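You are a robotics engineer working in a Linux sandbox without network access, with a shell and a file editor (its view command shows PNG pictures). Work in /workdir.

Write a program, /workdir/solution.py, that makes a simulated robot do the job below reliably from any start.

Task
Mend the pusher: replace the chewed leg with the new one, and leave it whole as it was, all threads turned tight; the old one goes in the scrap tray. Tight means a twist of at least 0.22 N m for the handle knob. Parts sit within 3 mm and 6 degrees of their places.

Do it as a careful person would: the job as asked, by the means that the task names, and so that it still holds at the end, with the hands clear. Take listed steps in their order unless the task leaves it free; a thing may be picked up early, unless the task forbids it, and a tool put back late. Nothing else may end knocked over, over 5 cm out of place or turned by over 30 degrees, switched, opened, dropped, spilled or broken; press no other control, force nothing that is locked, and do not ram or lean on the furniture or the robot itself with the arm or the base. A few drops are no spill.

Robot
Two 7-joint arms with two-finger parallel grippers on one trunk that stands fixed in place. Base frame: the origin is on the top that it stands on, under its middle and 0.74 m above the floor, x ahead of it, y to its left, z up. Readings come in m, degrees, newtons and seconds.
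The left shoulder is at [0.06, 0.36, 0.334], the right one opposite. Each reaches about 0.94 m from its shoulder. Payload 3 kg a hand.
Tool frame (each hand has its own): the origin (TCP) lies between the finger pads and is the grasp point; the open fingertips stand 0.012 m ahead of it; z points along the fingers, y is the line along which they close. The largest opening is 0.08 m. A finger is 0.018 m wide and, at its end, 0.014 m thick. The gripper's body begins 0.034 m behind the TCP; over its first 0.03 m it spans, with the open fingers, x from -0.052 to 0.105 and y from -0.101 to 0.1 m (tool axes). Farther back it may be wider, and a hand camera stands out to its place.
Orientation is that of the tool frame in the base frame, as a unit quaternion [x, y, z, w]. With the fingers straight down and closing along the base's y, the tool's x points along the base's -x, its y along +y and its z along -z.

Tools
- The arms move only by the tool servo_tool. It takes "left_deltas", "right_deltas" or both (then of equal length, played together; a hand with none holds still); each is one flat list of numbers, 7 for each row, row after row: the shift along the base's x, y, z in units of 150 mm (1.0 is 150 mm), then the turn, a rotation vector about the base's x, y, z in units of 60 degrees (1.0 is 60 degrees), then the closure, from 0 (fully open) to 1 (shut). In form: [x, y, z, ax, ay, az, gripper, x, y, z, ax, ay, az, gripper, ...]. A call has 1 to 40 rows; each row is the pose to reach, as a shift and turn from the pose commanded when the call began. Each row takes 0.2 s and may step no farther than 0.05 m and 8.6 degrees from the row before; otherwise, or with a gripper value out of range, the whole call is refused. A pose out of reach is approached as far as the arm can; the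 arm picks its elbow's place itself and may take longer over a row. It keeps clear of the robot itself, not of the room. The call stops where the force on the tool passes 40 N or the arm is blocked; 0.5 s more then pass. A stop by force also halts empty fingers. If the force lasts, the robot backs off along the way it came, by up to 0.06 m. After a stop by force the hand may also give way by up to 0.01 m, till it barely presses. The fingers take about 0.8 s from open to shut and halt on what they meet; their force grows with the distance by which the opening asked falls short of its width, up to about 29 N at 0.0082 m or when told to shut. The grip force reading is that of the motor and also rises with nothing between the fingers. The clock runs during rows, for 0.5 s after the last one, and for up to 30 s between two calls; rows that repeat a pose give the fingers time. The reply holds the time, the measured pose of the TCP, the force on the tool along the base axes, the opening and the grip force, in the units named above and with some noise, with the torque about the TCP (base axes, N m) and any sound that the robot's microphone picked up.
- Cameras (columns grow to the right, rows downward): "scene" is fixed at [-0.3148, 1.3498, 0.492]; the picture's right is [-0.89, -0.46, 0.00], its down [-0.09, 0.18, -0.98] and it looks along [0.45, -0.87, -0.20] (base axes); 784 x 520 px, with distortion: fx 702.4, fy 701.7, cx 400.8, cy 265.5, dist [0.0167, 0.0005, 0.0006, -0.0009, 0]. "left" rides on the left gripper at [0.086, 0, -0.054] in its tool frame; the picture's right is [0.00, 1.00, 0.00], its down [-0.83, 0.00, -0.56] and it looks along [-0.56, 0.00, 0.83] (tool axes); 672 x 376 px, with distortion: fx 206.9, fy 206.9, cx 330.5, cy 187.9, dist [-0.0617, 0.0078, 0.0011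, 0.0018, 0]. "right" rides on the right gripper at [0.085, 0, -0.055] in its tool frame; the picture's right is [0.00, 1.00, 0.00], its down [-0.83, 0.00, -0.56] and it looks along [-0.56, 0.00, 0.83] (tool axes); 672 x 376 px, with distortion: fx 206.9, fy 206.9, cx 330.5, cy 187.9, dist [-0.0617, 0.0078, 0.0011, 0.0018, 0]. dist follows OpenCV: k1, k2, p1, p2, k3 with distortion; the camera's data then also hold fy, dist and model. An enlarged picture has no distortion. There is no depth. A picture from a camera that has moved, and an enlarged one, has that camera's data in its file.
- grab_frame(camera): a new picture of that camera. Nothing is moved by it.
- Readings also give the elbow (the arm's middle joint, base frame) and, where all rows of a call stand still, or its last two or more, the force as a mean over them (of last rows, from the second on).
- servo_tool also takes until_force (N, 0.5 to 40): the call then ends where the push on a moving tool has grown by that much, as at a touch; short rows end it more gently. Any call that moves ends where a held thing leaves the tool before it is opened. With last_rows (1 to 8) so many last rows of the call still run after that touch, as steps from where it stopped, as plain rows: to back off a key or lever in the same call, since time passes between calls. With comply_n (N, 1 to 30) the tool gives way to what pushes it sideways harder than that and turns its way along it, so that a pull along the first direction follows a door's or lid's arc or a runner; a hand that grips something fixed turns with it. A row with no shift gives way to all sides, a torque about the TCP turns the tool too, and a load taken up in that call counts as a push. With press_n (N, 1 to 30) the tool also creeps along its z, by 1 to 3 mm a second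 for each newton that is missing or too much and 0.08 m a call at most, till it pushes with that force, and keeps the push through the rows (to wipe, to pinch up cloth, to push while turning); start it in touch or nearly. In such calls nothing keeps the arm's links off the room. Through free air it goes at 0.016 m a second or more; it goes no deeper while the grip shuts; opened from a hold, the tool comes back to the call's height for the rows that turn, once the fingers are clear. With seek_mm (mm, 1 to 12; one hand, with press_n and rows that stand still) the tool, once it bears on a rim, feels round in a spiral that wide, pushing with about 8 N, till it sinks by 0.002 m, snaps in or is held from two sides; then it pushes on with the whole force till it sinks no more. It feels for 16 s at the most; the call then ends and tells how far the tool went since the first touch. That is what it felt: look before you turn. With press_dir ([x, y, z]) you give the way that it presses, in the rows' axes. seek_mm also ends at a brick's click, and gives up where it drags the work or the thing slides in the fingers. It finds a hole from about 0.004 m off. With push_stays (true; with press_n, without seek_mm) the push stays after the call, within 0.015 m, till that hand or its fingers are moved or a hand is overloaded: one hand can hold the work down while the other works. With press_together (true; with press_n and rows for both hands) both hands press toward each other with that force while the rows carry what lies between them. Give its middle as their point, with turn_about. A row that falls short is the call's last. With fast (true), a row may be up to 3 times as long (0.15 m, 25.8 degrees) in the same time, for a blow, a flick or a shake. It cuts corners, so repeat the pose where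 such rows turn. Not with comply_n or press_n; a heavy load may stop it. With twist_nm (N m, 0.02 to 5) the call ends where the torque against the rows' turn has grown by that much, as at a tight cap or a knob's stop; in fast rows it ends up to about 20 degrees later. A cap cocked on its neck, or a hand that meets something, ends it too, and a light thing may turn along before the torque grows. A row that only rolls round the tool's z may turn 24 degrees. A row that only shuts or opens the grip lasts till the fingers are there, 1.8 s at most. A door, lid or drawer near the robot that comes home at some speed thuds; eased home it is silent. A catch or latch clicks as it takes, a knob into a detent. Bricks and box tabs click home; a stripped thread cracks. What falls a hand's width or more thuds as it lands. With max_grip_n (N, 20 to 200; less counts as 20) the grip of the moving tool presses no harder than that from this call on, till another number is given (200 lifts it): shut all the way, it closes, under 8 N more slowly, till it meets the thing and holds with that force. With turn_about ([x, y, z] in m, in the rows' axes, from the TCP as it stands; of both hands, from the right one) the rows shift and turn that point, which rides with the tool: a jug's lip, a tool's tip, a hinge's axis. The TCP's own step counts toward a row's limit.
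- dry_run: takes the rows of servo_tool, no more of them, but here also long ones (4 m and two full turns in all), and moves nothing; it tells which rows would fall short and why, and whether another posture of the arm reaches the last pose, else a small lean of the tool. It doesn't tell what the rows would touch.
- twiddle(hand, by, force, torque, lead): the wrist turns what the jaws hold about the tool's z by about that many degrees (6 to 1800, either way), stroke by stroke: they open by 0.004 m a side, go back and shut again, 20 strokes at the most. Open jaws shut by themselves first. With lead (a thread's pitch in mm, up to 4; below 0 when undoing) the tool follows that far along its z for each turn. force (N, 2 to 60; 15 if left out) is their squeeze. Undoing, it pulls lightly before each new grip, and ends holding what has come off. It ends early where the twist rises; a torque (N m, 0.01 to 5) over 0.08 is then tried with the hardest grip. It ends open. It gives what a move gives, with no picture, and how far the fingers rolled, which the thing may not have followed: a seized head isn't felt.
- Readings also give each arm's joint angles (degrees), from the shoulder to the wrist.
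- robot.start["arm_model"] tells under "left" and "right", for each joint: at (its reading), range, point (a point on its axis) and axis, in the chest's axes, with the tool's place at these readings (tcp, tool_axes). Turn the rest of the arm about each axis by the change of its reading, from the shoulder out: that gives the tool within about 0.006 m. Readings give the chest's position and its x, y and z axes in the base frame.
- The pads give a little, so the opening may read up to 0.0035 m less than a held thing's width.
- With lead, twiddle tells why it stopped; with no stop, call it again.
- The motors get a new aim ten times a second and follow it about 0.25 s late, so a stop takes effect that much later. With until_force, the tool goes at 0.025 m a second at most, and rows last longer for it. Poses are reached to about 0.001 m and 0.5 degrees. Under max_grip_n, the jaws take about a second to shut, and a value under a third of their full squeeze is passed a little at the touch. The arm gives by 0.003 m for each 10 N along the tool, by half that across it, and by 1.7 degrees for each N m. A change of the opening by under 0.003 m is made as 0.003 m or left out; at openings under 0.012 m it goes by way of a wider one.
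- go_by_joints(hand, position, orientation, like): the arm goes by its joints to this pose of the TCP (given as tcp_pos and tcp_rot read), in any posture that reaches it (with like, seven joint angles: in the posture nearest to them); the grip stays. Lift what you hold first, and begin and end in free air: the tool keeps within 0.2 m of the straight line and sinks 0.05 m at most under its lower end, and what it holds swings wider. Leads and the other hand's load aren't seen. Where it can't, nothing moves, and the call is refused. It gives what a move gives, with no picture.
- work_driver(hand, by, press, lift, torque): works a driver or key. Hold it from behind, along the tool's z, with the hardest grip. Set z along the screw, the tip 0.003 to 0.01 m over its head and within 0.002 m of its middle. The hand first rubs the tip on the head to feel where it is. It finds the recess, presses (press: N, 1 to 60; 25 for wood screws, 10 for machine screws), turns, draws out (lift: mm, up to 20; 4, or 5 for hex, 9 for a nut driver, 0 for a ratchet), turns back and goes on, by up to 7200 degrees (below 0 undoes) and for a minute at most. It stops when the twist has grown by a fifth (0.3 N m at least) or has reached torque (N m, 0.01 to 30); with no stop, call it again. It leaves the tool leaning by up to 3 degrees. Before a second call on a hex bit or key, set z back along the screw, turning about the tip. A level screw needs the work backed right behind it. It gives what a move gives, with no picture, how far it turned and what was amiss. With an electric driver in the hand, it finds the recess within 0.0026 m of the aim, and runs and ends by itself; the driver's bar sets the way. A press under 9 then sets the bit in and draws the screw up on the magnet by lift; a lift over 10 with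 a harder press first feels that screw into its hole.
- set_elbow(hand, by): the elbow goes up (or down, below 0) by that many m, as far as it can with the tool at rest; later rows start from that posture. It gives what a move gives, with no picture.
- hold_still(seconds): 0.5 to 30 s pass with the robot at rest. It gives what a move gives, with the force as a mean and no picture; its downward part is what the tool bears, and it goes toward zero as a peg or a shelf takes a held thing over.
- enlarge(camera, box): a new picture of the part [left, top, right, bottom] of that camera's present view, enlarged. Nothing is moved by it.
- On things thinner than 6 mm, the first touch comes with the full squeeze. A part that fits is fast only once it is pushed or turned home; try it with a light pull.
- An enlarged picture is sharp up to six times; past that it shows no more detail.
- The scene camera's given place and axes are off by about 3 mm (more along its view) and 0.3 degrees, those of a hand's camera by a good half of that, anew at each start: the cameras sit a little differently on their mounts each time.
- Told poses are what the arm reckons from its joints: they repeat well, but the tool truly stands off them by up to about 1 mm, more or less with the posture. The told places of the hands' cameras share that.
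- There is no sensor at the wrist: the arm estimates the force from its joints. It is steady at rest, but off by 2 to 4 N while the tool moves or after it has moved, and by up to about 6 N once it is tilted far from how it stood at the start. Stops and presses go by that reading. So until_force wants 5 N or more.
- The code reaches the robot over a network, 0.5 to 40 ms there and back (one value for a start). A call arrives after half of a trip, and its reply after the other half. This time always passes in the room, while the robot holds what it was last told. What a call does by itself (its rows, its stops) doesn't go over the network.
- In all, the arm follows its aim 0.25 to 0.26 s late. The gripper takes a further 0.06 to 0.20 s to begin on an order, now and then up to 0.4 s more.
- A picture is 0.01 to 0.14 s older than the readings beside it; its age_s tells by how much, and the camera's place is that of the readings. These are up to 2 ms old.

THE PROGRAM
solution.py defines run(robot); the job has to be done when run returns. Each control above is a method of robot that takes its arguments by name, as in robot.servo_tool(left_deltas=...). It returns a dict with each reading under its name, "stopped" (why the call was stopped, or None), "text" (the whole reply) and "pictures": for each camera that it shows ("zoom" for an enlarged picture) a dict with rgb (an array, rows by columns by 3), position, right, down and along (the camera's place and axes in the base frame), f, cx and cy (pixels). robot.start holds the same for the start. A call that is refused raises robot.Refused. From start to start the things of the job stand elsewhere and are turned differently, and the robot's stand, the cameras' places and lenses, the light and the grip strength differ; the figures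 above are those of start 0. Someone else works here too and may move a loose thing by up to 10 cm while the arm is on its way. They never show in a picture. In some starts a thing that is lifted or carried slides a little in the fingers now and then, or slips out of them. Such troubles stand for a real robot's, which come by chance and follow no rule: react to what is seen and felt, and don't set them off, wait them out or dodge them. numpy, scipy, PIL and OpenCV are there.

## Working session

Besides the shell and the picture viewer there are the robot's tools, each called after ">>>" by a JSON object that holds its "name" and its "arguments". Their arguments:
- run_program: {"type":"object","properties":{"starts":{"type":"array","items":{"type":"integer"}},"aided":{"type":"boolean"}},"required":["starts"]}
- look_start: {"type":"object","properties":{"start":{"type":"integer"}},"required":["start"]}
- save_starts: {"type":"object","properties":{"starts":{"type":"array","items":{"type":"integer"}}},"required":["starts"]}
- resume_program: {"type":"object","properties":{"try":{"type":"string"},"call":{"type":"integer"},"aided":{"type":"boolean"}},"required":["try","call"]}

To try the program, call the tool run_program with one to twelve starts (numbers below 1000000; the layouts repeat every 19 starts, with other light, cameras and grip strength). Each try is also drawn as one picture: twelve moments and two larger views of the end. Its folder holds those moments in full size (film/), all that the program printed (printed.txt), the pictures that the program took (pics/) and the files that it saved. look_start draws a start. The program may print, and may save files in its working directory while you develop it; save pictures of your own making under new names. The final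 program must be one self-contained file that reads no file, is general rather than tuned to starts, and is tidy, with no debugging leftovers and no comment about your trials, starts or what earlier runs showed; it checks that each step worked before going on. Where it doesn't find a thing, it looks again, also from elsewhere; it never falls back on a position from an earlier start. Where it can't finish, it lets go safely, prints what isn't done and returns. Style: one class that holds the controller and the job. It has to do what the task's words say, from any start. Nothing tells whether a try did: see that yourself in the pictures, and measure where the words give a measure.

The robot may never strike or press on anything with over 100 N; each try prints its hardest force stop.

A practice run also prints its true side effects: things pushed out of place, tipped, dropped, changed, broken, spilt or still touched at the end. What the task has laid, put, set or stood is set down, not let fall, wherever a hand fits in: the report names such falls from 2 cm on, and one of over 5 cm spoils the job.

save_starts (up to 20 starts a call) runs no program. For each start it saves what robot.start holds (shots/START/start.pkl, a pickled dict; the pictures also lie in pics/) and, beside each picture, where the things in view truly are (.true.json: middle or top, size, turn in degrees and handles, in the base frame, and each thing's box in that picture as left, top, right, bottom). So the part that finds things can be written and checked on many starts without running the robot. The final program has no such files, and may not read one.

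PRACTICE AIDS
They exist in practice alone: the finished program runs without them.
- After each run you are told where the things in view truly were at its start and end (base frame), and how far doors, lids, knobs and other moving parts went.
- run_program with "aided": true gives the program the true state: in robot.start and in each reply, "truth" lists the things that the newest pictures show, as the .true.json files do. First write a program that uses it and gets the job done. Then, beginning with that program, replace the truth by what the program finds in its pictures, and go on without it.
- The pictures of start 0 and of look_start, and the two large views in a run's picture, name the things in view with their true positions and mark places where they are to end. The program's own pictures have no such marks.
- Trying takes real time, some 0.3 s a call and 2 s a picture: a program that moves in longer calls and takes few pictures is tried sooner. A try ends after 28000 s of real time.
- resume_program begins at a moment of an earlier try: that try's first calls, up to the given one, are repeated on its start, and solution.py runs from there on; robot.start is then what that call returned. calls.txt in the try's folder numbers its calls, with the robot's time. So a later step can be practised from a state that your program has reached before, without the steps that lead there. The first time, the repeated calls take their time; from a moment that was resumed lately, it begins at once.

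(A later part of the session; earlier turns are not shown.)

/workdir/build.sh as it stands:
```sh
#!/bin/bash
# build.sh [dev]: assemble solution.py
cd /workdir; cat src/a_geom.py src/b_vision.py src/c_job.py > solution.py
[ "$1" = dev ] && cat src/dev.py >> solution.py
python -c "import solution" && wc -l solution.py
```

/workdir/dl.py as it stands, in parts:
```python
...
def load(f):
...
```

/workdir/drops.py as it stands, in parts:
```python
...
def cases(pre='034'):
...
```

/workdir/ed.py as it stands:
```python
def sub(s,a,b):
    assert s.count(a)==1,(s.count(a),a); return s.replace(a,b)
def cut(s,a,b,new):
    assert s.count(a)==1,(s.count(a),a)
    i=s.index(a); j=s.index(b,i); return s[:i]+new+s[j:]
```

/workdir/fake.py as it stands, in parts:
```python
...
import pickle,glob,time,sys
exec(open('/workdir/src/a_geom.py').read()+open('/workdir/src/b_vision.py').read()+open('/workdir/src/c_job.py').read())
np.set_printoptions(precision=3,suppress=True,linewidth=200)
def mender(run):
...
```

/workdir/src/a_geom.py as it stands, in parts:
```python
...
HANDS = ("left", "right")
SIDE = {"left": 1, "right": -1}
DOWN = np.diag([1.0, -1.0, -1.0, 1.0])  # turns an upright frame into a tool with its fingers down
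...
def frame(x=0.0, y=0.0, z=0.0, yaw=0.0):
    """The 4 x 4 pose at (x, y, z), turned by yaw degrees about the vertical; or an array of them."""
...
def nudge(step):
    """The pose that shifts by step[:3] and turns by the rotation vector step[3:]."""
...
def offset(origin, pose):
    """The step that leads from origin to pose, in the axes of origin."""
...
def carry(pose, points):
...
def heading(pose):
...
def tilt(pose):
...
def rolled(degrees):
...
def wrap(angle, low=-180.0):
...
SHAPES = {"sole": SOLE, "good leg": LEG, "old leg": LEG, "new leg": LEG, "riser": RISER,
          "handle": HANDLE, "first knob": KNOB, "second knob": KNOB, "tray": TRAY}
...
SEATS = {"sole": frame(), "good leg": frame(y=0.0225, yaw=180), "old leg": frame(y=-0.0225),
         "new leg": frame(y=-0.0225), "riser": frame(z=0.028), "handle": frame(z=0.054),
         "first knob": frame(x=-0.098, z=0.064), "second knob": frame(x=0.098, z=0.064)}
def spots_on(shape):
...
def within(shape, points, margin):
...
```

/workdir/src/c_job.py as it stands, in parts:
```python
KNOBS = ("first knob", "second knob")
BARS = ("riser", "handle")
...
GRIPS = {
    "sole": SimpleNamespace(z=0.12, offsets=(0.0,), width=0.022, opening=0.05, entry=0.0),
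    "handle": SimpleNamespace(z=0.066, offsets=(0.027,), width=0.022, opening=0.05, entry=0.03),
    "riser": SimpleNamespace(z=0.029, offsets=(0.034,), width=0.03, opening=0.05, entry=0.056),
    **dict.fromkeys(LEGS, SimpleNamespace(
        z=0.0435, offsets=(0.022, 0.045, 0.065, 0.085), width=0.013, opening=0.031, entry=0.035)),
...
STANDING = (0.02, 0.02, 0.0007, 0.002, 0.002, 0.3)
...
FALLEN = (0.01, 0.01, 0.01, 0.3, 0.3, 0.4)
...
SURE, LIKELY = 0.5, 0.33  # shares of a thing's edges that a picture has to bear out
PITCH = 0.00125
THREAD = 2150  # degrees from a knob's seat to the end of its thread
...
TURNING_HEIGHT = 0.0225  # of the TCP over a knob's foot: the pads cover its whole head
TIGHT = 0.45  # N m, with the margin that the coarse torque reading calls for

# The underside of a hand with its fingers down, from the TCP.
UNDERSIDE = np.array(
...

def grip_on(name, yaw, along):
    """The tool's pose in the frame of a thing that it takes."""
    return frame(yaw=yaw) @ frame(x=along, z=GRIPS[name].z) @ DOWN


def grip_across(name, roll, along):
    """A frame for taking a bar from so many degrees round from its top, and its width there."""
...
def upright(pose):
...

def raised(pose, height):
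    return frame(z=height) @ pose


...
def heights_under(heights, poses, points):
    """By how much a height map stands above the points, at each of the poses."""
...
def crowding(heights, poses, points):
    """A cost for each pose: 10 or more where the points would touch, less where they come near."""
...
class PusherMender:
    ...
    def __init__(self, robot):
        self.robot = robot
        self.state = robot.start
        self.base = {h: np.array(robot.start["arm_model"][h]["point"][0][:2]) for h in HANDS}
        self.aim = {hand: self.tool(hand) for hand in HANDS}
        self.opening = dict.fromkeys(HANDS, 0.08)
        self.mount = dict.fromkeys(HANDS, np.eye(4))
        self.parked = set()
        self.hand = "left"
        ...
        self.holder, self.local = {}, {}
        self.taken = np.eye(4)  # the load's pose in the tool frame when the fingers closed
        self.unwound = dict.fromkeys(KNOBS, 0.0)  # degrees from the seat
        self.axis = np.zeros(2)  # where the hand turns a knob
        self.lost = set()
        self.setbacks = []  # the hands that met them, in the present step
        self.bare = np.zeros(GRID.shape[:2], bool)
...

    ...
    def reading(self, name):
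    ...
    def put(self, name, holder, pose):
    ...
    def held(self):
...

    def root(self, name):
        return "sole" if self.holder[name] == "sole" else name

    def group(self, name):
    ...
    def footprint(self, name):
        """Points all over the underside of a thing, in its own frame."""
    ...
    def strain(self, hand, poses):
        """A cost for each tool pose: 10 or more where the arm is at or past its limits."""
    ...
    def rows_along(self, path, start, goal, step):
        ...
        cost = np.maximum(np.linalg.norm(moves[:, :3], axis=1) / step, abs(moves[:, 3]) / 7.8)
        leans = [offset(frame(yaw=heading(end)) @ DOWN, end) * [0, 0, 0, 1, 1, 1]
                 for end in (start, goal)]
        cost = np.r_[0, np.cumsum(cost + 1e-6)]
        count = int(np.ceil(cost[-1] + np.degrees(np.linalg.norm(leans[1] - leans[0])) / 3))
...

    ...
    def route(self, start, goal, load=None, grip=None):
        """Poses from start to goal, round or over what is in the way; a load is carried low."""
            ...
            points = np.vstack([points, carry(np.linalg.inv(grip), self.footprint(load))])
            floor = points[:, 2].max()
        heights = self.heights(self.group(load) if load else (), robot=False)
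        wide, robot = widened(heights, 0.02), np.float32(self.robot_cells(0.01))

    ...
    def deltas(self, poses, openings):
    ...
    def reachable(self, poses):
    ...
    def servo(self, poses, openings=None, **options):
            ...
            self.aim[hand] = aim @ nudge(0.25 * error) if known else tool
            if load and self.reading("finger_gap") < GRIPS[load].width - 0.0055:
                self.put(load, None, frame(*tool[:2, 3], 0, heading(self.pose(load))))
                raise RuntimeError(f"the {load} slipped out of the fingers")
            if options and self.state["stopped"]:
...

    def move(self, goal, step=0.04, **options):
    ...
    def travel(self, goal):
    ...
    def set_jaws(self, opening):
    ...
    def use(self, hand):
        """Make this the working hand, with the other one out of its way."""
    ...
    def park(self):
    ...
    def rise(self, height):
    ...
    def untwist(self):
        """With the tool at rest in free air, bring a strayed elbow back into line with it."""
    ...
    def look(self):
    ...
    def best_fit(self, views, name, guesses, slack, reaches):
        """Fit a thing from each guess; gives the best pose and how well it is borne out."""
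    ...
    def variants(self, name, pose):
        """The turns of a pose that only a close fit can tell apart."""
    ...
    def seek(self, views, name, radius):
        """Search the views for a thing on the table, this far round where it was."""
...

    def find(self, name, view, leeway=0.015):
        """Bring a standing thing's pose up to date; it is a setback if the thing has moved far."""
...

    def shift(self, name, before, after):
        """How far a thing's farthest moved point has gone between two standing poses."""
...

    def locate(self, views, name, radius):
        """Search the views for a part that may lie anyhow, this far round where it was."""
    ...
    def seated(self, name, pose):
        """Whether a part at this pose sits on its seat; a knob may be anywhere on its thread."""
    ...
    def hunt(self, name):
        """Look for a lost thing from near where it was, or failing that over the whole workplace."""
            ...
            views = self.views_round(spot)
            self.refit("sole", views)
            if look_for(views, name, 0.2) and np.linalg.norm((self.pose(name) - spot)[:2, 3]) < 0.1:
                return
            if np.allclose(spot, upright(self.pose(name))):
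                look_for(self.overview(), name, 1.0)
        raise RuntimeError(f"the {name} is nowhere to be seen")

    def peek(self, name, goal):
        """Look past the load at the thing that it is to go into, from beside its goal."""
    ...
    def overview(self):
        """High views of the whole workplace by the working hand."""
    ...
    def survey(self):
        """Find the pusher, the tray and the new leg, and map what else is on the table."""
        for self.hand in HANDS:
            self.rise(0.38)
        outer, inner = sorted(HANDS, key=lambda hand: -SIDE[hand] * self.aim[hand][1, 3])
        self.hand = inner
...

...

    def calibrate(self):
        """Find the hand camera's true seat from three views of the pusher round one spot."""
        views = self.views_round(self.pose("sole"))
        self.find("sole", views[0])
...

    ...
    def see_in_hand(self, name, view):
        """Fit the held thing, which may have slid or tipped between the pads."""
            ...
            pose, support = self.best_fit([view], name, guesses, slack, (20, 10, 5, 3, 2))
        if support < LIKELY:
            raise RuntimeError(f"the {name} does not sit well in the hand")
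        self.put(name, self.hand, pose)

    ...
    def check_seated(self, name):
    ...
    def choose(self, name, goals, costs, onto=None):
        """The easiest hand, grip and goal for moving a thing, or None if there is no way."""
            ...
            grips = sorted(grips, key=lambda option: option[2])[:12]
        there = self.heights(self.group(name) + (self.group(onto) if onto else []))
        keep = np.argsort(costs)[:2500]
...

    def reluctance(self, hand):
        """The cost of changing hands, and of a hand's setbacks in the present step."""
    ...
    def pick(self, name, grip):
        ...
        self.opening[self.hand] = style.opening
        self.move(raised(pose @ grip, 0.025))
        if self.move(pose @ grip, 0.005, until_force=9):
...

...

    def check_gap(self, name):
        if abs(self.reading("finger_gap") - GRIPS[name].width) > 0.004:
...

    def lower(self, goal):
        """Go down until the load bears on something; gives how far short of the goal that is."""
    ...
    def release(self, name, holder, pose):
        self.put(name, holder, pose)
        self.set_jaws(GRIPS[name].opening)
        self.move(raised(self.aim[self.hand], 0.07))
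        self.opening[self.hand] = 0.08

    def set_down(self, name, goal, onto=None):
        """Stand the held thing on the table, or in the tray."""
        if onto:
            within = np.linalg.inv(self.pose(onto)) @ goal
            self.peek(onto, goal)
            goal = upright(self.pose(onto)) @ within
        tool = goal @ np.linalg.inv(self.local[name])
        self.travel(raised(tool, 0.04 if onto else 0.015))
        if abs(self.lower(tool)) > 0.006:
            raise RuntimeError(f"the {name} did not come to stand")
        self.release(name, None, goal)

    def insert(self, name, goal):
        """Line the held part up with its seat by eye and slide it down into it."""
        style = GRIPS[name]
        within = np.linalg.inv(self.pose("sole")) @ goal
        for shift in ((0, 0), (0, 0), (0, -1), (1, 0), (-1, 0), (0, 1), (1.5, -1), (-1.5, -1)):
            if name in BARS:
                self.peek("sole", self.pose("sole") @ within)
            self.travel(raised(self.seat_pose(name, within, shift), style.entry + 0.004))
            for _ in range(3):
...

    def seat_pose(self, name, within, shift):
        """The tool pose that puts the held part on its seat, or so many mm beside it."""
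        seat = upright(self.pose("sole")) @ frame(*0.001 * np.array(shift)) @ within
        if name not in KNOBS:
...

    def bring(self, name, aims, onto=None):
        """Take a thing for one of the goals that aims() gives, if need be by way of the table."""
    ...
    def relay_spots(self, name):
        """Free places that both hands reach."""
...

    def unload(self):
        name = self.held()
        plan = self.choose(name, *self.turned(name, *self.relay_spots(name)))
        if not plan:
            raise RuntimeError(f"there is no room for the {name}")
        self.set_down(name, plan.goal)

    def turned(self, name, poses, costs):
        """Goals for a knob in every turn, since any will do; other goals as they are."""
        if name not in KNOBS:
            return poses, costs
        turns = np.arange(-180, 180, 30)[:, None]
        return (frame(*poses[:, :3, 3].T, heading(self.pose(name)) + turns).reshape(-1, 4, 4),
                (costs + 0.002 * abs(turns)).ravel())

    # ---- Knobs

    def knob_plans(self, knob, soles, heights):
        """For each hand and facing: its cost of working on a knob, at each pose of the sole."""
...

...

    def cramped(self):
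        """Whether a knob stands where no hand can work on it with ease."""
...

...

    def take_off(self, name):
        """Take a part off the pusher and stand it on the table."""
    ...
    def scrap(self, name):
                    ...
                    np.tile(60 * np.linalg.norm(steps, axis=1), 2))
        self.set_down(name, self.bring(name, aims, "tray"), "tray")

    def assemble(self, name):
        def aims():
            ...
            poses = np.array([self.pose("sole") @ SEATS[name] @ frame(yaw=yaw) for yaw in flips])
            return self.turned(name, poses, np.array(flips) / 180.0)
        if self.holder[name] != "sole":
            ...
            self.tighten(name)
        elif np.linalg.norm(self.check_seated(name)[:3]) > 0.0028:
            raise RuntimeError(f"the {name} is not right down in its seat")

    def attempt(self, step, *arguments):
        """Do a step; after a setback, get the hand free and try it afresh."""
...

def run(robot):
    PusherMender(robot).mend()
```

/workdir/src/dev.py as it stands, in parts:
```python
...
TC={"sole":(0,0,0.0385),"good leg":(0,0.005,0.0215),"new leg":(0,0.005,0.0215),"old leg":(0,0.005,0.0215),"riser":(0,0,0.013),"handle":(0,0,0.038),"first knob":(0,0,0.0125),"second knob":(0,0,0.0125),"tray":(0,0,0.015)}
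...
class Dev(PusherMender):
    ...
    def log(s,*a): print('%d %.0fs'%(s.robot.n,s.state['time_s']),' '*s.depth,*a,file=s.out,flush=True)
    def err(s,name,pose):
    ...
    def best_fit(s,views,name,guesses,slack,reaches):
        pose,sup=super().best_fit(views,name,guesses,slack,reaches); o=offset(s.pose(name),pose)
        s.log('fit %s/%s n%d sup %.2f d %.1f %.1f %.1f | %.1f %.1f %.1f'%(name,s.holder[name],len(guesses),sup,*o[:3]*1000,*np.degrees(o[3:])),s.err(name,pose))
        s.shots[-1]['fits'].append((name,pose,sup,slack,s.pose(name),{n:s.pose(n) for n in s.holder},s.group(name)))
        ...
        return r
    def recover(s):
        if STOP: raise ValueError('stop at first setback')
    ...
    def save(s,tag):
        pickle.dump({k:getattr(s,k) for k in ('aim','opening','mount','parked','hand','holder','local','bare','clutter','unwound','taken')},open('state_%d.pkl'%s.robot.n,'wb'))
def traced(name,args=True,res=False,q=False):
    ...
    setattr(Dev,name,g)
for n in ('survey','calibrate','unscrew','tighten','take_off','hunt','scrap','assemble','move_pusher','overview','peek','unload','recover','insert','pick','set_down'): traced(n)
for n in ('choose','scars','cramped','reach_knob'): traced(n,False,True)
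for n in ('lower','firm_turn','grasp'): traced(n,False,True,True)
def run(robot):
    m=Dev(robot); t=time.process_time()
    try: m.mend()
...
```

View /workdir/tmp/s.png

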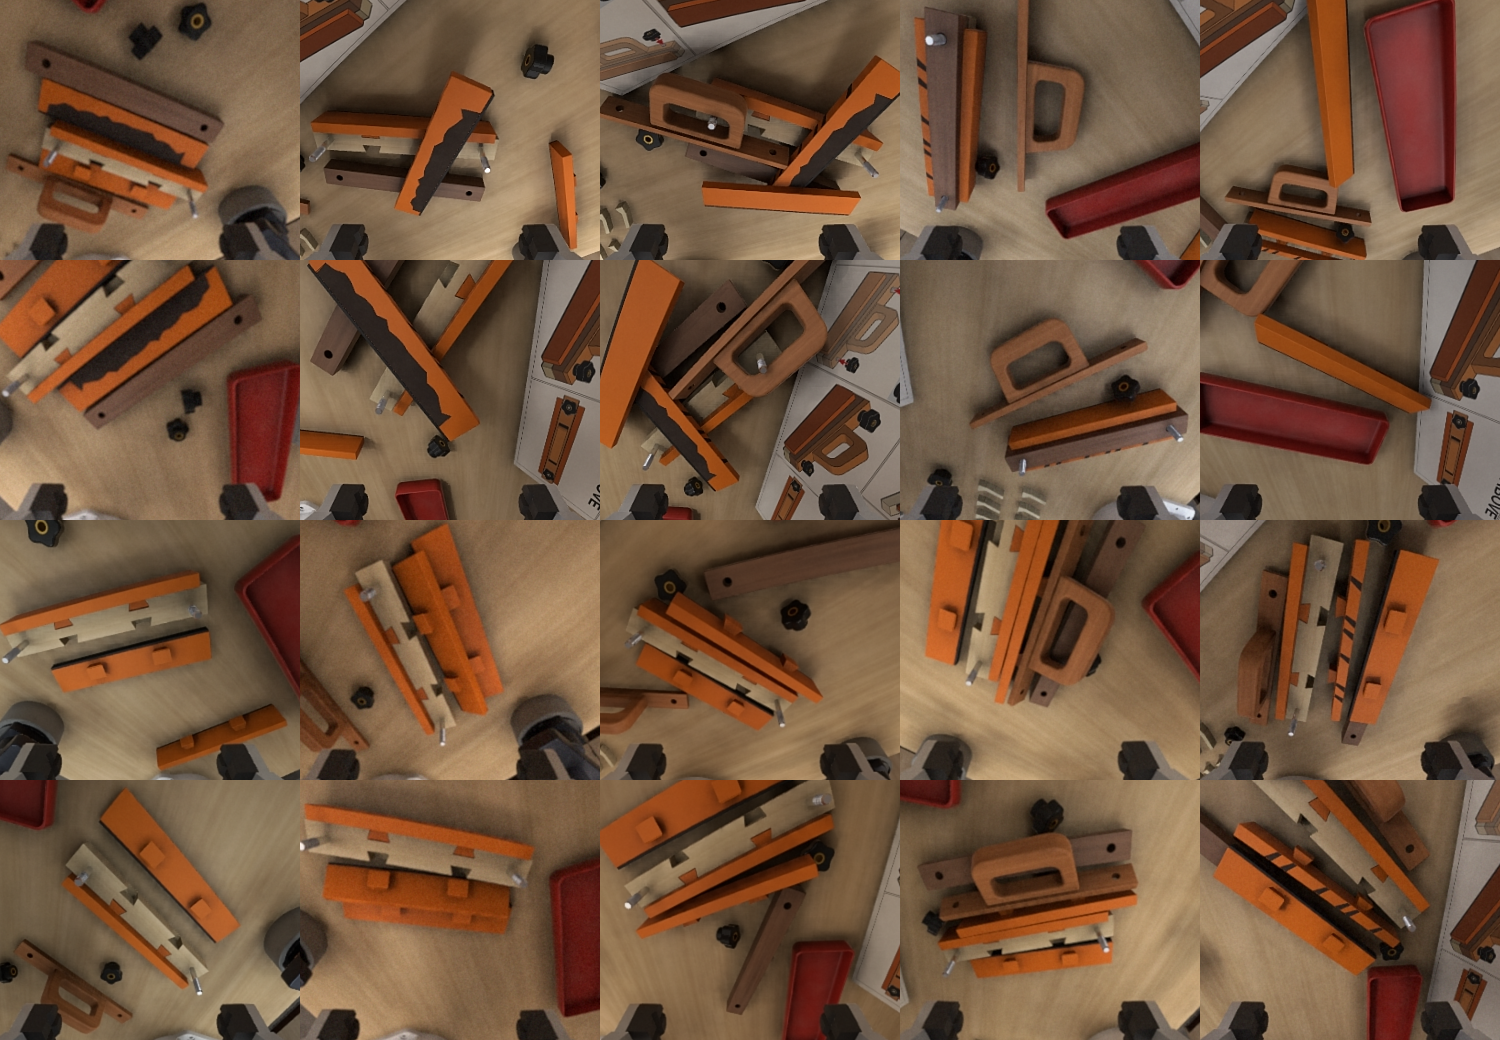

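```bash
cd /workdir && python - <<'E'
from ed import *
s=open('src/c_job.py').read()
s=cut(s,'# The underside of a hand','def grip_on(','''# The underside of a hand's body in its tool frame, and of the whole hand.
BODY = np.array([(x, y, -0.034) for x in (-0.025, 0, 0.025) for y in np.linspace(-0.1, 0.1, 11)]
                + [(x, y, -0.045) for x in (-0.052, 0.05, 0.075, 0.105) for y in (-0.018, 0.018)])
UNDERSIDE = np.vstack([BODY, [(0, y, 0.012) for y in np.linspace(-0.036, 0.036, 7)]])


def hand_points(opening):
    """The underside of a hand whose fingers stand this far apart."""
    return np.vstack([BODY, [(x, side * (opening / 2 + y), z) for x in (-0.009, 0.009) for side in (-1, 1)
                             for y, z in ((0, 0.012), (0.014, 0.012), (0.017, -0.01), (0.028, -0.03))]])


''')
s=sub(s,'''def raised(pose, height):''','''def levelled(tool):
    return frame(*tool[:3, 3], heading(tool)) @ DOWN


def leaning(degrees):
    """A tool with its fingers down that leans about its closing line, camera up."""
    return DOWN @ nudge([0, 0, 0, 0, np.radians(degrees), 0])


def roll_of(up):
    """By how many degrees a direction in a bar's frame lies round its length from its top."""
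    return np.degrees(np.arctan2(up[1], up[2]))


def raised(pose, height):''')
s=sub(s,'''TIGHT = 0.45''','''LEANS = (-30, 45)  # degrees that the hand can lean with its fingertips on the table
TIGHT = 0.45''')
s=sub(s,'''        self.unwound = dict''','''        self.width = 0.0  # and their gap
        self.unwound = dict''')
s=sub(s,'''        self.lost = set()
''','''        self.lost = set()  # things that may not be where, or stand as, they are thought to
''')
s=sub(s,'''    def root(self, name):''','''    def other_hand(self):
        return HANDS[self.hand == "left"]

    def root(self, name):''')
s=sub(s,'''        leans = [offset(frame(yaw=heading(end)) @ DOWN, end) * [0, 0, 0, 1, 1, 1]
                 for end in (start, goal)]
''','''        leans = [offset(levelled(end), end) for end in (start, goal)]
''')
s=sub(s,'''            floor = points[:, 2].max()
        heights = self.heights(self.group(load)''','''        points = np.unique(np.vstack([carry(np.linalg.inv(levelled(end)) @ end, points).round(3)
                                      for end in (start, goal)]), axis=0)
        floor = points[:, 2].max() if load else floor
        heights = self.heights(self.group(load)''')
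s=sub(s,'''            if load and self.reading("finger_gap") < GRIPS[load].width - 0.0055:
                self.put(load, None, frame(*tool[:2, 3], 0, heading(self.pose(load))))
''','''            if load and (self.reading("finger_gap") < self.width - 0.0055
                         or "left the tool" in (self.state["stopped"] or "")):
                self.put(load, None, upright(self.pose(load)))
                self.lost.add(load)
''')
s=cut(s,'    def find(self','    def shift(','''    def refit(self, name, views):
        """Follow a standing thing that may have shifted a little; False if it is not seen there."""
        last = upright(self.pose(name))
        pose, support = self.best_fit(views, name, self.variants(name, last), STANDING, (8, 4, 2, 2))
        seen = support > np.interp(self.shift(name, last, pose), (0.004, 0.012), (LIKELY, SURE))
        if seen:
            self.put(name, None, pose)
        return seen

    def find(self, name, view, leeway=0.015):
        """Bring a standing thing's pose up to date; it is a setback if the thing has moved far."""
        last = upright(self.pose(name))
        if not self.refit(name, [view]) and not self.seek([view], name, 0.12):
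            self.lost.add(name)
            raise RuntimeError(f"the {name} is out of sight")
        if self.shift(name, last, self.pose(name)) > leeway:
            raise RuntimeError(f"the {name} is not where it was")

''')
s=sub(s,'''        if support < LIKELY:
            raise RuntimeError(f"the {name} is not on the pusher")''','''        if support < LIKELY:
            self.lost.add(name)
            raise RuntimeError(f"the {name} is not on the pusher")''')
s=cut(s,'        self.move(raised(pose @ grip, 0.025))','    def check_gap(','''        self.close_in(name, pose @ grip, 0.025)
        self.check_gap(name)
        self.take(name, np.linalg.inv(grip) @ frame(yaw=heading(self.pose(name)) - heading(pose)))
        self.move(raised(self.aim[self.hand], style.entry if root != name else 0.012), 0.008)
        self.see_in_hand(name, self.look())
        self.lost.discard(name)

    def close_in(self, name, tool, height):
        """Feel the way down round a thing from this height and shut the fingers on it."""
        self.lost.add(name)
        self.move(raised(tool, height))
        if self.move(tool, 0.005, until_force=9):
            raise RuntimeError(f"the fingers landed on the {name}")
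        self.set_jaws(0)

    def take(self, name, local):
        self.holder[name], self.local[name], self.taken = self.hand, local, local
        self.width = self.reading("finger_gap")

''')
s=sub(s,'''        self.set_jaws(GRIPS[name].opening)
        self.move(raised(self.aim[self.hand], 0.07))''','''        self.set_jaws(min(self.width + 0.018, 0.08))
        self.move(raised(self.aim[self.hand], 0.07))''')
s=cut(s,'        if onto:\n            within =','    def insert(','''        if onto:
            inside = np.linalg.inv(self.pose(onto)) @ goal
            self.peek(onto, goal)
            goal = upright(self.pose(onto)) @ inside
        tool, doubtful = goal @ np.linalg.inv(self.local[name]), name in self.lost
        self.travel(raised(tool, 0.04 if onto or doubtful else 0.015))
        if abs(self.lower(tool)) > 0.006 and not doubtful:
            raise RuntimeError(f"the {name} did not come to stand")
        self.release(name, onto, goal)

''')
s=s.replace('within = np.linalg.inv(self.pose("sole")) @ goal','seat = np.linalg.inv(self.pose("sole")) @ goal').replace('self.pose("sole") @ within','self.pose("sole") @ seat').replace('(name, within, shift)','(name, seat, shift)').replace('(self, name, within, shift)','(self, name, seat, shift)').replace('np.array(shift)) @ within','np.array(shift)) @ seat')
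s=cut(s,'    def unload(self):','    def turned(','''    def unload(self):
        """Put the load down on a free spot, as near upright as the hand can manage."""
        name = self.held()
        goals, costs = self.turned(name, *self.relay_spots(name))
        if name in self.lost:
            rest = leaning(np.clip(self.lean_for(name, self.local[name]), *LEANS)) @ self.local[name]
            rest = raised(rest, -carry(rest, spots_on(SHAPES[name]))[:, 2].min())
            goals = goals @ np.linalg.inv(upright(rest)) @ rest
        plan = self.choose(name, goals, costs)
        if not plan:
            raise RuntimeError(f"there is no room for the {name}")
        self.set_down(name, plan.goal)

    def lean_for(self, name, local):
        """The lean of the tool at which a knob that it holds like this would stand upright."""
        return np.degrees(np.arctan2(local[0, 2], -local[2, 2])) * (name in KNOBS)

''')
s=sub(s,'''    # ---- Knobs
''','''    # ---- Retrieving

    def retrieve(self, name):
        """Find a lost thing again and, unless it is in its place, stand it on a free spot."""
        for turn in range(7):
            self.hunt(name)
            if name in ("sole", "tray") or self.settled(name, 10 if turn else 0.1):
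                self.lost.remove(name)
                return
            if not self.take_fallen(name):
                self.drag(name)
                continue
            along, camera = np.linalg.inv(self.taken)[0, [3, 0]]
            if name not in KNOBS and self.taken[2, 2] > -0.26 and along * camera > 0.07:
                self.hand_over(name)
            self.unload()
        raise RuntimeError(f"the {name} can't be stood up")

    def settled(self, name, crowd):
        """Whether a part is on its seat, scrapped, or standing with no more than this crowding."""
        pose = self.pose(name)
        if self.seated(name, pose):
            seat = self.pose("sole") @ SEATS[name]
            if name in KNOBS:
                self.unwound[name] = np.clip(360 * (pose - seat)[2, 3] / PITCH - 300, 0, THREAD)
                seat = frame(*seat[:2, 3], pose[2, 3], heading(pose))
            self.put(name, "sole", seat)
        elif name == "old leg" and self.in_tray(name):
            self.put(name, "tray", pose)
        elif (tilt(pose) < (15 if name in KNOBS else 5) and pose[2, 3] < 0.004
              and crowding(self.heights([name]), upright(pose)[None], self.footprint(name))[0] < crowd):
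            self.put(name, None, upright(pose))
        else:
            return False
        return True

    def in_tray(self, name):
        points = carry(np.linalg.inv(self.pose("tray")) @ self.pose(name), spots_on(SHAPES[name]))
        return (abs(points) < (0.135, 0.0425, 0.055)).all()

    def fallen_grips(self, name):
        """Tool poses for taking a part as it lies, each with the width there and a cost."""
        pose = self.pose(name)
        if name in KNOBS:
            head, top = carry(pose, np.array([0, 0, 0.019])), pose[:3, 2]
            for yaw in np.degrees(np.arctan2(top[1], top[0])) + np.arange(0, 360, 30):
                for lean in np.linspace(*LEANS, 6):
                    tool = frame(*head, yaw) @ leaning(lean)
                    need = self.lean_for(name, np.linalg.inv(tool) @ pose)
                    yield tool, GRIPS[name].width, (0.05 * abs(need - np.clip(need, *LEANS))
                                                    + 0.01 * abs(lean) + 15 * abs(top @ tool[:3, 1]))
            return
        roll = roll_of(pose[2])
        for along in np.arange(-0.09, 0.091, 0.015):
            place, width = grip_across(name, roll, along)
            for camera in (1, -1):
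                grip = place @ frame(yaw=90 - 90 * camera) @ DOWN
                if width < 0.062 and not within(SHAPES[name], carry(grip, BODY), 0.008).any():
                    # A bar that has to change hands is best taken by an end, the camera outward.
                    best = 0.085 if abs(roll) > 75 else 0.02
                    yield pose @ grip, width, 30 * abs(along * camera - best)

    def take_fallen(self, name):
        """Pick a part up as it lies; False if there is no room for the fingers."""
        heights, options = self.heights([name]), []
        for tool, width, cost in self.fallen_grips(name):
            points = hand_points(width + 0.014)
            tool = raised(tool, max(0.002 - carry(tool, points)[:, 2].min(), 0))
            options.append((cost + crowding(heights, tool[None], points)[0], [tool], width))
        choice = self.approach(options, 12)
        if not choice:
            return False
        (tool,), width = choice
        self.opening[self.hand] = width + 0.014
        self.close_in(name, tool, 0.05)
        if self.reading("finger_gap") < 0.006:
            raise RuntimeError(f"the fingers missed the {name}")
        self.take(name, np.linalg.inv(tool) @ self.pose(name))
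        clear = tool if name in KNOBS else raised(levelled(tool), 0.12 * abs(tool[2, 0]))
        self.move(raised(clear, GRIPS[name].entry + 0.015), 0.008)
        return True

    def approach(self, options, limit):
        """Of (cost, tool poses, detail), go above the easiest that a hand can pass through."""
        options = [(cost + self.reluctance(hand) + self.strain(hand, np.array(poses)).max(),
                    hand, poses, detail) for cost, poses, detail in options for hand in HANDS]
        for cost, hand, poses, detail in sorted(options, key=lambda option: option[0])[:12]:
            if cost - self.reluctance(hand) < limit:
                self.use(hand)
                hover = raised(poses[0], 0.2 - poses[0][2, 3])
                if self.reachable(self.route(self.aim[hand], hover)[::-2][::-1] + poses):
                    self.travel(hover)
                    self.untwist()
                    return poses, detail
        return None

    def drag(self, name):
        """Draw a part out into the open, with the shut fingertips pressed onto it."""
        heights, spots = self.heights([name]), carry(self.pose(name), spots_on(SHAPES[name]))
        turns = frame(yaw=np.arange(0, 360, 15))
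        room = sum(crowding(heights, frame(*far * turns[:, :2, 0].T), spots) for far in (0.02, 0.04))
        way = frame(*0.04 * turns[room.argmin(), :2, 0])
        top = spots[np.linalg.norm((spots - spots.mean(axis=0))[:, :2], axis=1) < 0.025, 2].max()
        touches = frame(*spots.mean(axis=0)[:2], top + 0.012) @ turns @ DOWN
        costs = sum(crowding(heights, poses, hand_points(0)) for poses in (touches, way @ touches))
        choice = self.approach([(cost, [touch, way @ touch], None)
                                for cost, touch in zip(costs, touches)], 25)
        if not choice:
            raise RuntimeError(f"no hand reaches the {name}")
        touch = choice[0][0]
        self.opening[self.hand] = 0
        self.move(raised(touch, 0.03))
        if self.move(raised(touch, -0.012), 0.003, until_force=6):
            self.move(way @ self.aim[self.hand], 0.003, press_n=6)
        self.rise(0.2)

    def hand_over(self, name):
        """Pass a fallen bar to the other hand, which takes it a quarter turn nearer to its top."""
        giver, grip = self.hand, np.linalg.inv(self.taken)
        roll, end = 90 * round(roll_of(-self.taken[2]) / 90), np.sign(grip[0, 3])
        place, width = grip_across(name, roll - 90 * np.sign(roll), -0.033 * end)
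        other_grip = place @ frame(yaw=90 + 90 * end) @ DOWN
        bar = min((frame(0.3, 0, 0.22, yaw) @ rolled(roll - 45 * np.sign(roll)) for yaw in (0, 180)),
                  key=lambda bar: SIDE[giver] * (bar @ grip)[1, 2])
        self.rise(0.22)
        self.travel(bar @ grip)
        self.hand = self.other_hand()
        try:
            self.opening[self.hand] = 0.07
            self.travel(bar @ other_grip @ frame(z=-0.15))
            self.move(bar @ other_grip @ frame(z=-0.04))
            if not self.move(bar @ other_grip, 0.005, until_force=9):
                self.set_jaws(0)
                if abs(self.reading("finger_gap") - width) < 0.005:
                    self.take(name, np.linalg.inv(other_grip))
                    self.hand = giver
        finally:
            self.set_jaws(0.07)
            self.move(self.aim[self.hand] @ frame(z=-0.15))
            self.use(self.holder[name])
        self.move(levelled(self.aim[self.hand]))

    # ---- Knobs
''')
s=cut(s,'        self.set_down(name, self.bring(name, aims, "tray"), "tray")','    def assemble(','''        if self.holder[name] != "tray":
            self.set_down(name, self.bring(name, aims, "tray"), "tray")
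            pose, support = self.best_fit([self.look()], name, [self.pose(name)], STANDING, (8, 4, 2, 2))
            self.put(name, "tray", pose)
            if support < LIKELY or not self.in_tray(name):
                self.lost.add(name)
                raise RuntimeError(f"the {name} is not seen in the tray")

''')
s=sub(s,'np.array(flips) / 180.0)','np.array(flips) / 45)')
s=sub(s,'''        elif np.linalg.norm(self.check_seated(name)[:3]) > 0.0028:
''','''        elif np.linalg.norm(self.check_seated(name)[:3]) > 0.0028:
            self.lost.add(name)
''')
s=cut(s,'    def attempt(','def run(robot)','''    def attempt(self, task, step, *arguments):
        """Do a step; after a setback, set things right and try it afresh."""
        self.setbacks = []
        while len(self.setbacks) < 8:
            try:
                if self.setbacks:
                    self.recover()
                step(*arguments)
                return True
            except (RuntimeError, self.robot.Refused) as setback:
                print(f"Trying to {task}: {setback}")
                self.setbacks.append(self.hand)
        return False

    def back_off(self):
        """Get the hand up into free air, and the arm back into its natural posture."""
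        with suppress(RuntimeError):
            if not self.held() and not self.opening[self.hand]:
                self.set_jaws(min(self.reading("finger_gap") + 0.016, 0.08))
        with suppress(RuntimeError):
            self.rise(0.2)
            self.move(levelled(self.aim[self.hand]))
        self.untwist()

    def recover(self):
        self.back_off()
        if self.held() and (self.lost or len(self.setbacks) > 1):
            self.unload()
        for name in [name for name in SHAPES if name in self.lost]:
            self.retrieve(name)

    def withdraw(self):
        """Set down what is still held and take the hands clear."""
        self.back_off()
        if self.held():
            self.lost.add(self.held())
            self.unload()
        self.use(self.hand)
        self.park()

    def mend(self):
        steps = [("find the things", self.survey),
                 *((f"set the {hand} camera true", self.calibrate, hand) for hand in HANDS),
                 ("make room round the pusher", self.make_room),
                 *((f"take the {name} off", self.take_off, name) for name in (*KNOBS, *BARS[::-1])),
                 ("put the old leg in the scrap tray", self.scrap, "old leg"),
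                 *((f"fit the {name}", self.assemble, name)
                   for name in ("new leg", *BARS, *KNOBS[::-1])),
                 ("put the pusher back in its place", self.put_back)]
        while steps and self.attempt(*steps[0]):
            steps.pop(0)
        self.lost.clear()
        self.attempt("take the hands clear", self.withdraw)
        print("Not done: " + ", ".join(step[0] for step in steps) if steps else "The pusher is mended.")


''')
s=cut(s,'    def cramped(self):','    def take_off(','''    def make_room(self):
        """Move the pusher if a knob stands where no hand can work on it with ease."""
        here, heights = self.pose("sole"), self.heights(self.group("sole"))
        if self.held() or any(min(self.knob_plans(knob, here[None], heights).values())[0] > 4
                              for knob in KNOBS):
            self.home = self.home or [here]
            self.set_down("sole", self.bring("sole", self.sites))

    def put_back(self):
        if self.home:
            self.set_down("sole", self.bring("sole", lambda: (np.array(self.home), np.zeros(1))))

''')
s=sub(s,'''        self.lost = set()  #''','''        self.home = []  # the pusher's own place, once it has been moved from there
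        self.lost = set()  #''')
s=sub(s,'''    def calibrate(self):
        """Find the hand camera's true seat from three views of the pusher round one spot."""
''','''    def calibrate(self, hand):
        """Find a hand camera's true seat from three views of the pusher round one spot."""
        self.use(hand)
''')
open('src/c_job.py','w').write(s)
E
grep -n "within\|grasp\|HANDS\[" src/c_job.py; grep -rh "left the tool\|leave" runs/03*/log.txt | cut -c1-150 | head -5
```

```text
180:        return HANDS[self.hand == "left"]
243:                              for centre in (self.base[hand], self.base[HANDS[hand == "left"]], 0))
365:        self.hand = HANDS[hand == "left"]
466:            overlap = sum(within(shape, carry(np.linalg.inv(at), points), -0.003).mean()
901:                if width < 0.062 and not within(SHAPES[name], carry(grip, BODY), 0.008).any():
283 428s    stop: stopped in row 8 (left hand): the held thing left the tool; the comman [0.1747 0.0003 0.1068] F [-0.5, -0.1, 1.7] Tz -0.07
273 410s    stop: stopped in row 4 (left hand): the held thing left the tool; the comman [ 0.2496 -0.0821  0.1512] F [1.5, -0.7, 0.9] Tz -0.07
```

```bash
cd /workdir && python - <<'E'
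from ed import *
s=open('src/c_job.py').read()
s=sub(s,'''            self.refit("sole", views)
            if look_for(views, name, 0.2) and np.linalg.norm((self.pose(name) - spot)[:2, 3]) < 0.1:
                return
            if np.allclose(spot, upright(self.pose(name))):
                look_for(self.overview(), name, 1.0)
''','''            if not (self.refit("sole", views) and name == "sole" or look_for(views, name, 0.2)):
                look_for(self.overview(), name, 1.0)
            elif np.linalg.norm((self.pose(name) - spot)[:2, 3]) < 0.1:
                return
''')
s=sub(s,'''        for self.hand in HANDS:
            self.rise(0.38)
''','''        self.holder.clear()
        for self.hand in HANDS:
            self.rise(0.38)
''')
s=sub(s,'''        if support < LIKELY:
            raise RuntimeError(f"the {name} does not sit well''','''        if support < LIKELY:
            self.lost.add(name)
            raise RuntimeError(f"the {name} does not sit well''')
s=sub(s,'''and not doubtful:
''','''and not doubtful:
            self.lost.add(name)
''')
s=sub(s,'along * camera > 0.07','along * camera > 0.08')
s=sub(s,'best = 0.085 if','best = 0.09 if')
s=sub(s,'-0.033 * end)','-GRIPS[name].offsets[0] * end)')
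s=sub(s,'self.set_jaws(min(self.width + 0.018, 0.08))','self.set_jaws(max(GRIPS[name].opening, self.width + 0.013))')
s=sub(s,'(self.group(onto) if onto else []))','(self.group(onto) if onto and name not in KNOBS else []))')
s=sub(s,'''            tool = raised(tool, max(0.002 - carry(tool, points)[:, 2].min(), 0))
''','''            tool = raised(tool, max(heights_under(floor, tool[None], points).max() + 0.002, 0))
''')
s=sub(s,'''        heights, options = self.heights([name]), []
''','''        heights, options = self.heights([name]), []
        floor = np.minimum(heights, 0.004)
''')
s=sub(s,'''        if self.move(tool, 0.005, until_force=9):
            raise RuntimeError(f"the fingers landed on the {name}")''','''        if self.move(tool, 0.005, until_force=9) and (self.tool(self.hand) - tool)[2, 3] > 0.004:
            raise RuntimeError(f"the fingers landed on the {name}")''')
s=sub(s,'''    def other_hand(self):
        return HANDS[self.hand == "left"]

''','')
s=s.replace('HANDS[hand == "left"]','OTHER[hand]').replace('self.other_hand()','OTHER[giver]')
open('src/c_job.py','w').write(s)
s=open('src/a_geom.py').read()
s=sub(s,'SIDE = {','OTHER = {"left": "right", "right": "left"}\nSIDE = {')
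open('src/a_geom.py','w').write(s)

s=open('src/dev.py').read()
s=sub(s,"""'hunt','scrap','assemble','move_pusher',""","""'hunt','scrap','assemble','make_room','put_back','retrieve','drag','hand_over','take_fallen',""")
s=sub(s,"('choose','scars','cramped','reach_knob')","('choose','scars','settled','locate','reach_knob')")
s=sub(s,"('lower','firm_turn','grasp')","('lower','firm_turn','close_in')")
s=sub(s,"""        s.log('fit %s/%s n%d""","""        if slack is FALLEN: return pose,sup
        s.log('fit %s/%s n%d""")
s=sub(s,"""    def recover(s):""","""    def locate(s,views,name,radius):
        ok=super().locate(views,name,radius); p=s.pose(name); s.shots[-1]['located']=(name,p,ok)
        s.log('located',name,ok,'at',np.round(1000*carry(np.linalg.inv(s.pose('sole'))@p,np.array(TC[name]))),'yaw %.0f tilt %.0f'%(wrap(heading(p)-heading(s.pose('sole'))),tilt(p)),s.err(name,p)); return ok
    def recover(s):""")
s=sub(s,"'unwound','taken')","'unwound','taken','width','lost','home')")
s=sub(s,"    m=Dev(robot); t","    m=MENDER(robot); t")
s=sub(s,"def run(robot):","MENDER=Dev\ndef run(robot):")
open('src/dev.py','w').write(s)
E
cat > tmp/e13.py <<'E'

class Exp(Dev):
    P=0.6; plan=None; rng=None; done=()
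    def take(s,name,local):
        super().take(name,local); s.plan=None
        if s.rng is None: s.rng=np.random.default_rng(int(abs(s.pose('sole')[0,3])*1e6))
        key=(name,s.task[:3])
        if key not in s.done and name!='sole':
            s.done+=(key,)
            if s.rng.random()<s.P*(0.5 if name in KNOBS else 1): s.plan=[int(s.rng.choice([0,1,1,1,1,2])),s.rng.random()]
    def attempt(s,task,*a): s.task=task; return super().attempt(task,*a)
    def servo(s,poses,openings=None,**o):
        if s.plan and s.held() and not o and len(poses)>1:
            s.plan[0]-=1
            if s.plan[0]<0:
                name=s.held(); k=len(poses)-1 if len(poses)<8 and poses[-1][2,3]>poses[0][2,3] else int(s.plan[1]**1.5*len(poses)); s.plan=None
                P=poses[:k+1]; nx=[p for p in poses[k+1:k+3] if p[2,3]>P[-1][2,3]-0.001]; P=P+nx+[(P+nx)[-1]]*2
                w=s.width; s.width=0
                Dev.servo(s,P,[0]*k+[w+0.008]*(len(P)-k)); s.width=w
                s.log('DROP',name,'z %.0f'%((P[k]@s.local[name])[2,3]*1000))
                return Dev.servo(s,P[-1:],[0])
        return Dev.servo(s,poses,openings,**o)
MENDER=Exp
E
./build.sh dev && cat tmp/e13.py >> solution.py && python -c "import solution" && python -m pyflakes solution.py 2>/dev/null | head; cat > t13.py <<'E'
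# offline smoke test of the retrieval planners with a yes-man robot
from drops import *
class Yes:
    Refused=KeyError
    def __init__(s,m): s.m=m
    def dry_run(s,**k): return {'text':''}
def sim(m):
    def servo(poses,openings=None,**o):
        h=m.hand; m.parked.discard(h); a=[m.aim[h]]+poses
        st=max(np.degrees(np.linalg.norm(offset(p,q)[3:])) for p,q in zip(a,a[1:])); sh=max(np.linalg.norm(offset(p,q)[:3]) for p,q in zip(a,a[1:]))
        assert st<8.6 and sh<0.05,(st,sh)
        m.deltas(poses,[0]*len(poses))
        m.aim[h]=poses[-1]; m.state=dict(m.state); m.state[h+'_tcp_pos']=poses[-1][:3,3]; m.state[h+'_tcp_rot']=Rotation.from_matrix(poses[-1][:3,:3]).as_quat()
        m.state[h+'_joint angles']=[0]*7; m.state[h+'_finger_gap']=GRIPS[m.nm].width
        if openings: m.opening[h]=openings[-1]
        return False
    m.servo=servo; m.robot=Yes(m)
O={(r,n):p for r,n,p in pickle.load(open('tmp/t7.pkl','rb'))}
for r,S in cases():
    n=S[0]['drop']
    if (r,n) not in O: continue
    m=mender(r); P=S[0]['poses']; m.nm=n; m.width=0; m.lost={n}; m.holder=dict.fromkeys(P); m.local=dict(P); m.local[n]=O[r,n]; sim(m); t0=time.time(); out=''
    for o in P:
        if o not in ('sole','good leg','tray',n): m.local[o]=frame(0.7,0.7)
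    if m.settled(n,0.1): print(r,n,'settled',m.holder[n]); continue
    t=tilt(m.pose(n))
    if m.take_fallen(n):
        along,camera=np.linalg.inv(m.taken)[0,[3,0]]; out='took %.3f %.0f'%(along,camera)
        if n not in KNOBS and m.taken[2,2]>-0.26 and along*camera>0.08: m.hand_over(n); out+=' handed'
        m.unload(); out+=' -> tilt %.0f z %.0f'%(tilt(m.pose(n)),m.pose(n)[2,3]*1000)
    else: m.drag(n); out='drag'
    print(r,n,'tilt %.0f'%t,out,'%.1fs'%(time.time()-t0))
E
python t13.py
```

```text
1747 solution.py
034_start11 handle settled None
034_start11 old leg tilt 1 took 0.015 1 -> tilt 1 z 0 1.1s
034_start11 new leg tilt 92 drag 0.3s
034_start13 riser tilt 1 took 0.015 1 -> tilt 1 z 0 1.2s
034_start13 old leg tilt 28 took 0.015 1 -> tilt 26 z 2 1.4s
034_start13 new leg tilt 105 took 0.045 1 -> tilt 106 z 23 1.4s
034_start13 handle tilt 63 took 0.030 1 -> tilt 63 z 13 1.4s
034_start17 handle tilt 93 took 0.060 1 -> tilt 93 z 16 1.1s
034_start17 old leg settled sole
034_start17 new leg tilt 42 took -0.015 -1 -> tilt 42 z 5 1.0s
034_start17 riser tilt 1 took 0.015 1 -> tilt 1 z 0 1.0s
034_start2 old leg tilt 96 drag 0.6s
034_start2 new leg tilt 49 took -0.015 -1 -> tilt 49 z 4 1.2s
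034_start2 riser tilt 10 took 0.030 1 -> tilt 7 z 2 1.2s
034_start2 handle tilt 0 took 0.015 1 -> tilt 0 z 0 1.1s
034_start5 old leg tilt 95 drag 0.3s
034_start5 new leg tilt 7 took -0.090 -1 -> tilt 0 z 0 1.2s
034_start5 riser settled None
034_start5 handle tilt 55 took 0.015 1 -> tilt 55 z 12 1.4s
034_start6 handle settled None
034_start6 old leg settled sole
034_start8 handle tilt 0 took 0.015 1 -> tilt 0 z 0 1.1s
034_start8 old leg tilt 0 drag 0.3s
034_start8 new leg tilt 95 took 0.060 1 -> tilt 95 z 10 1.0s
```

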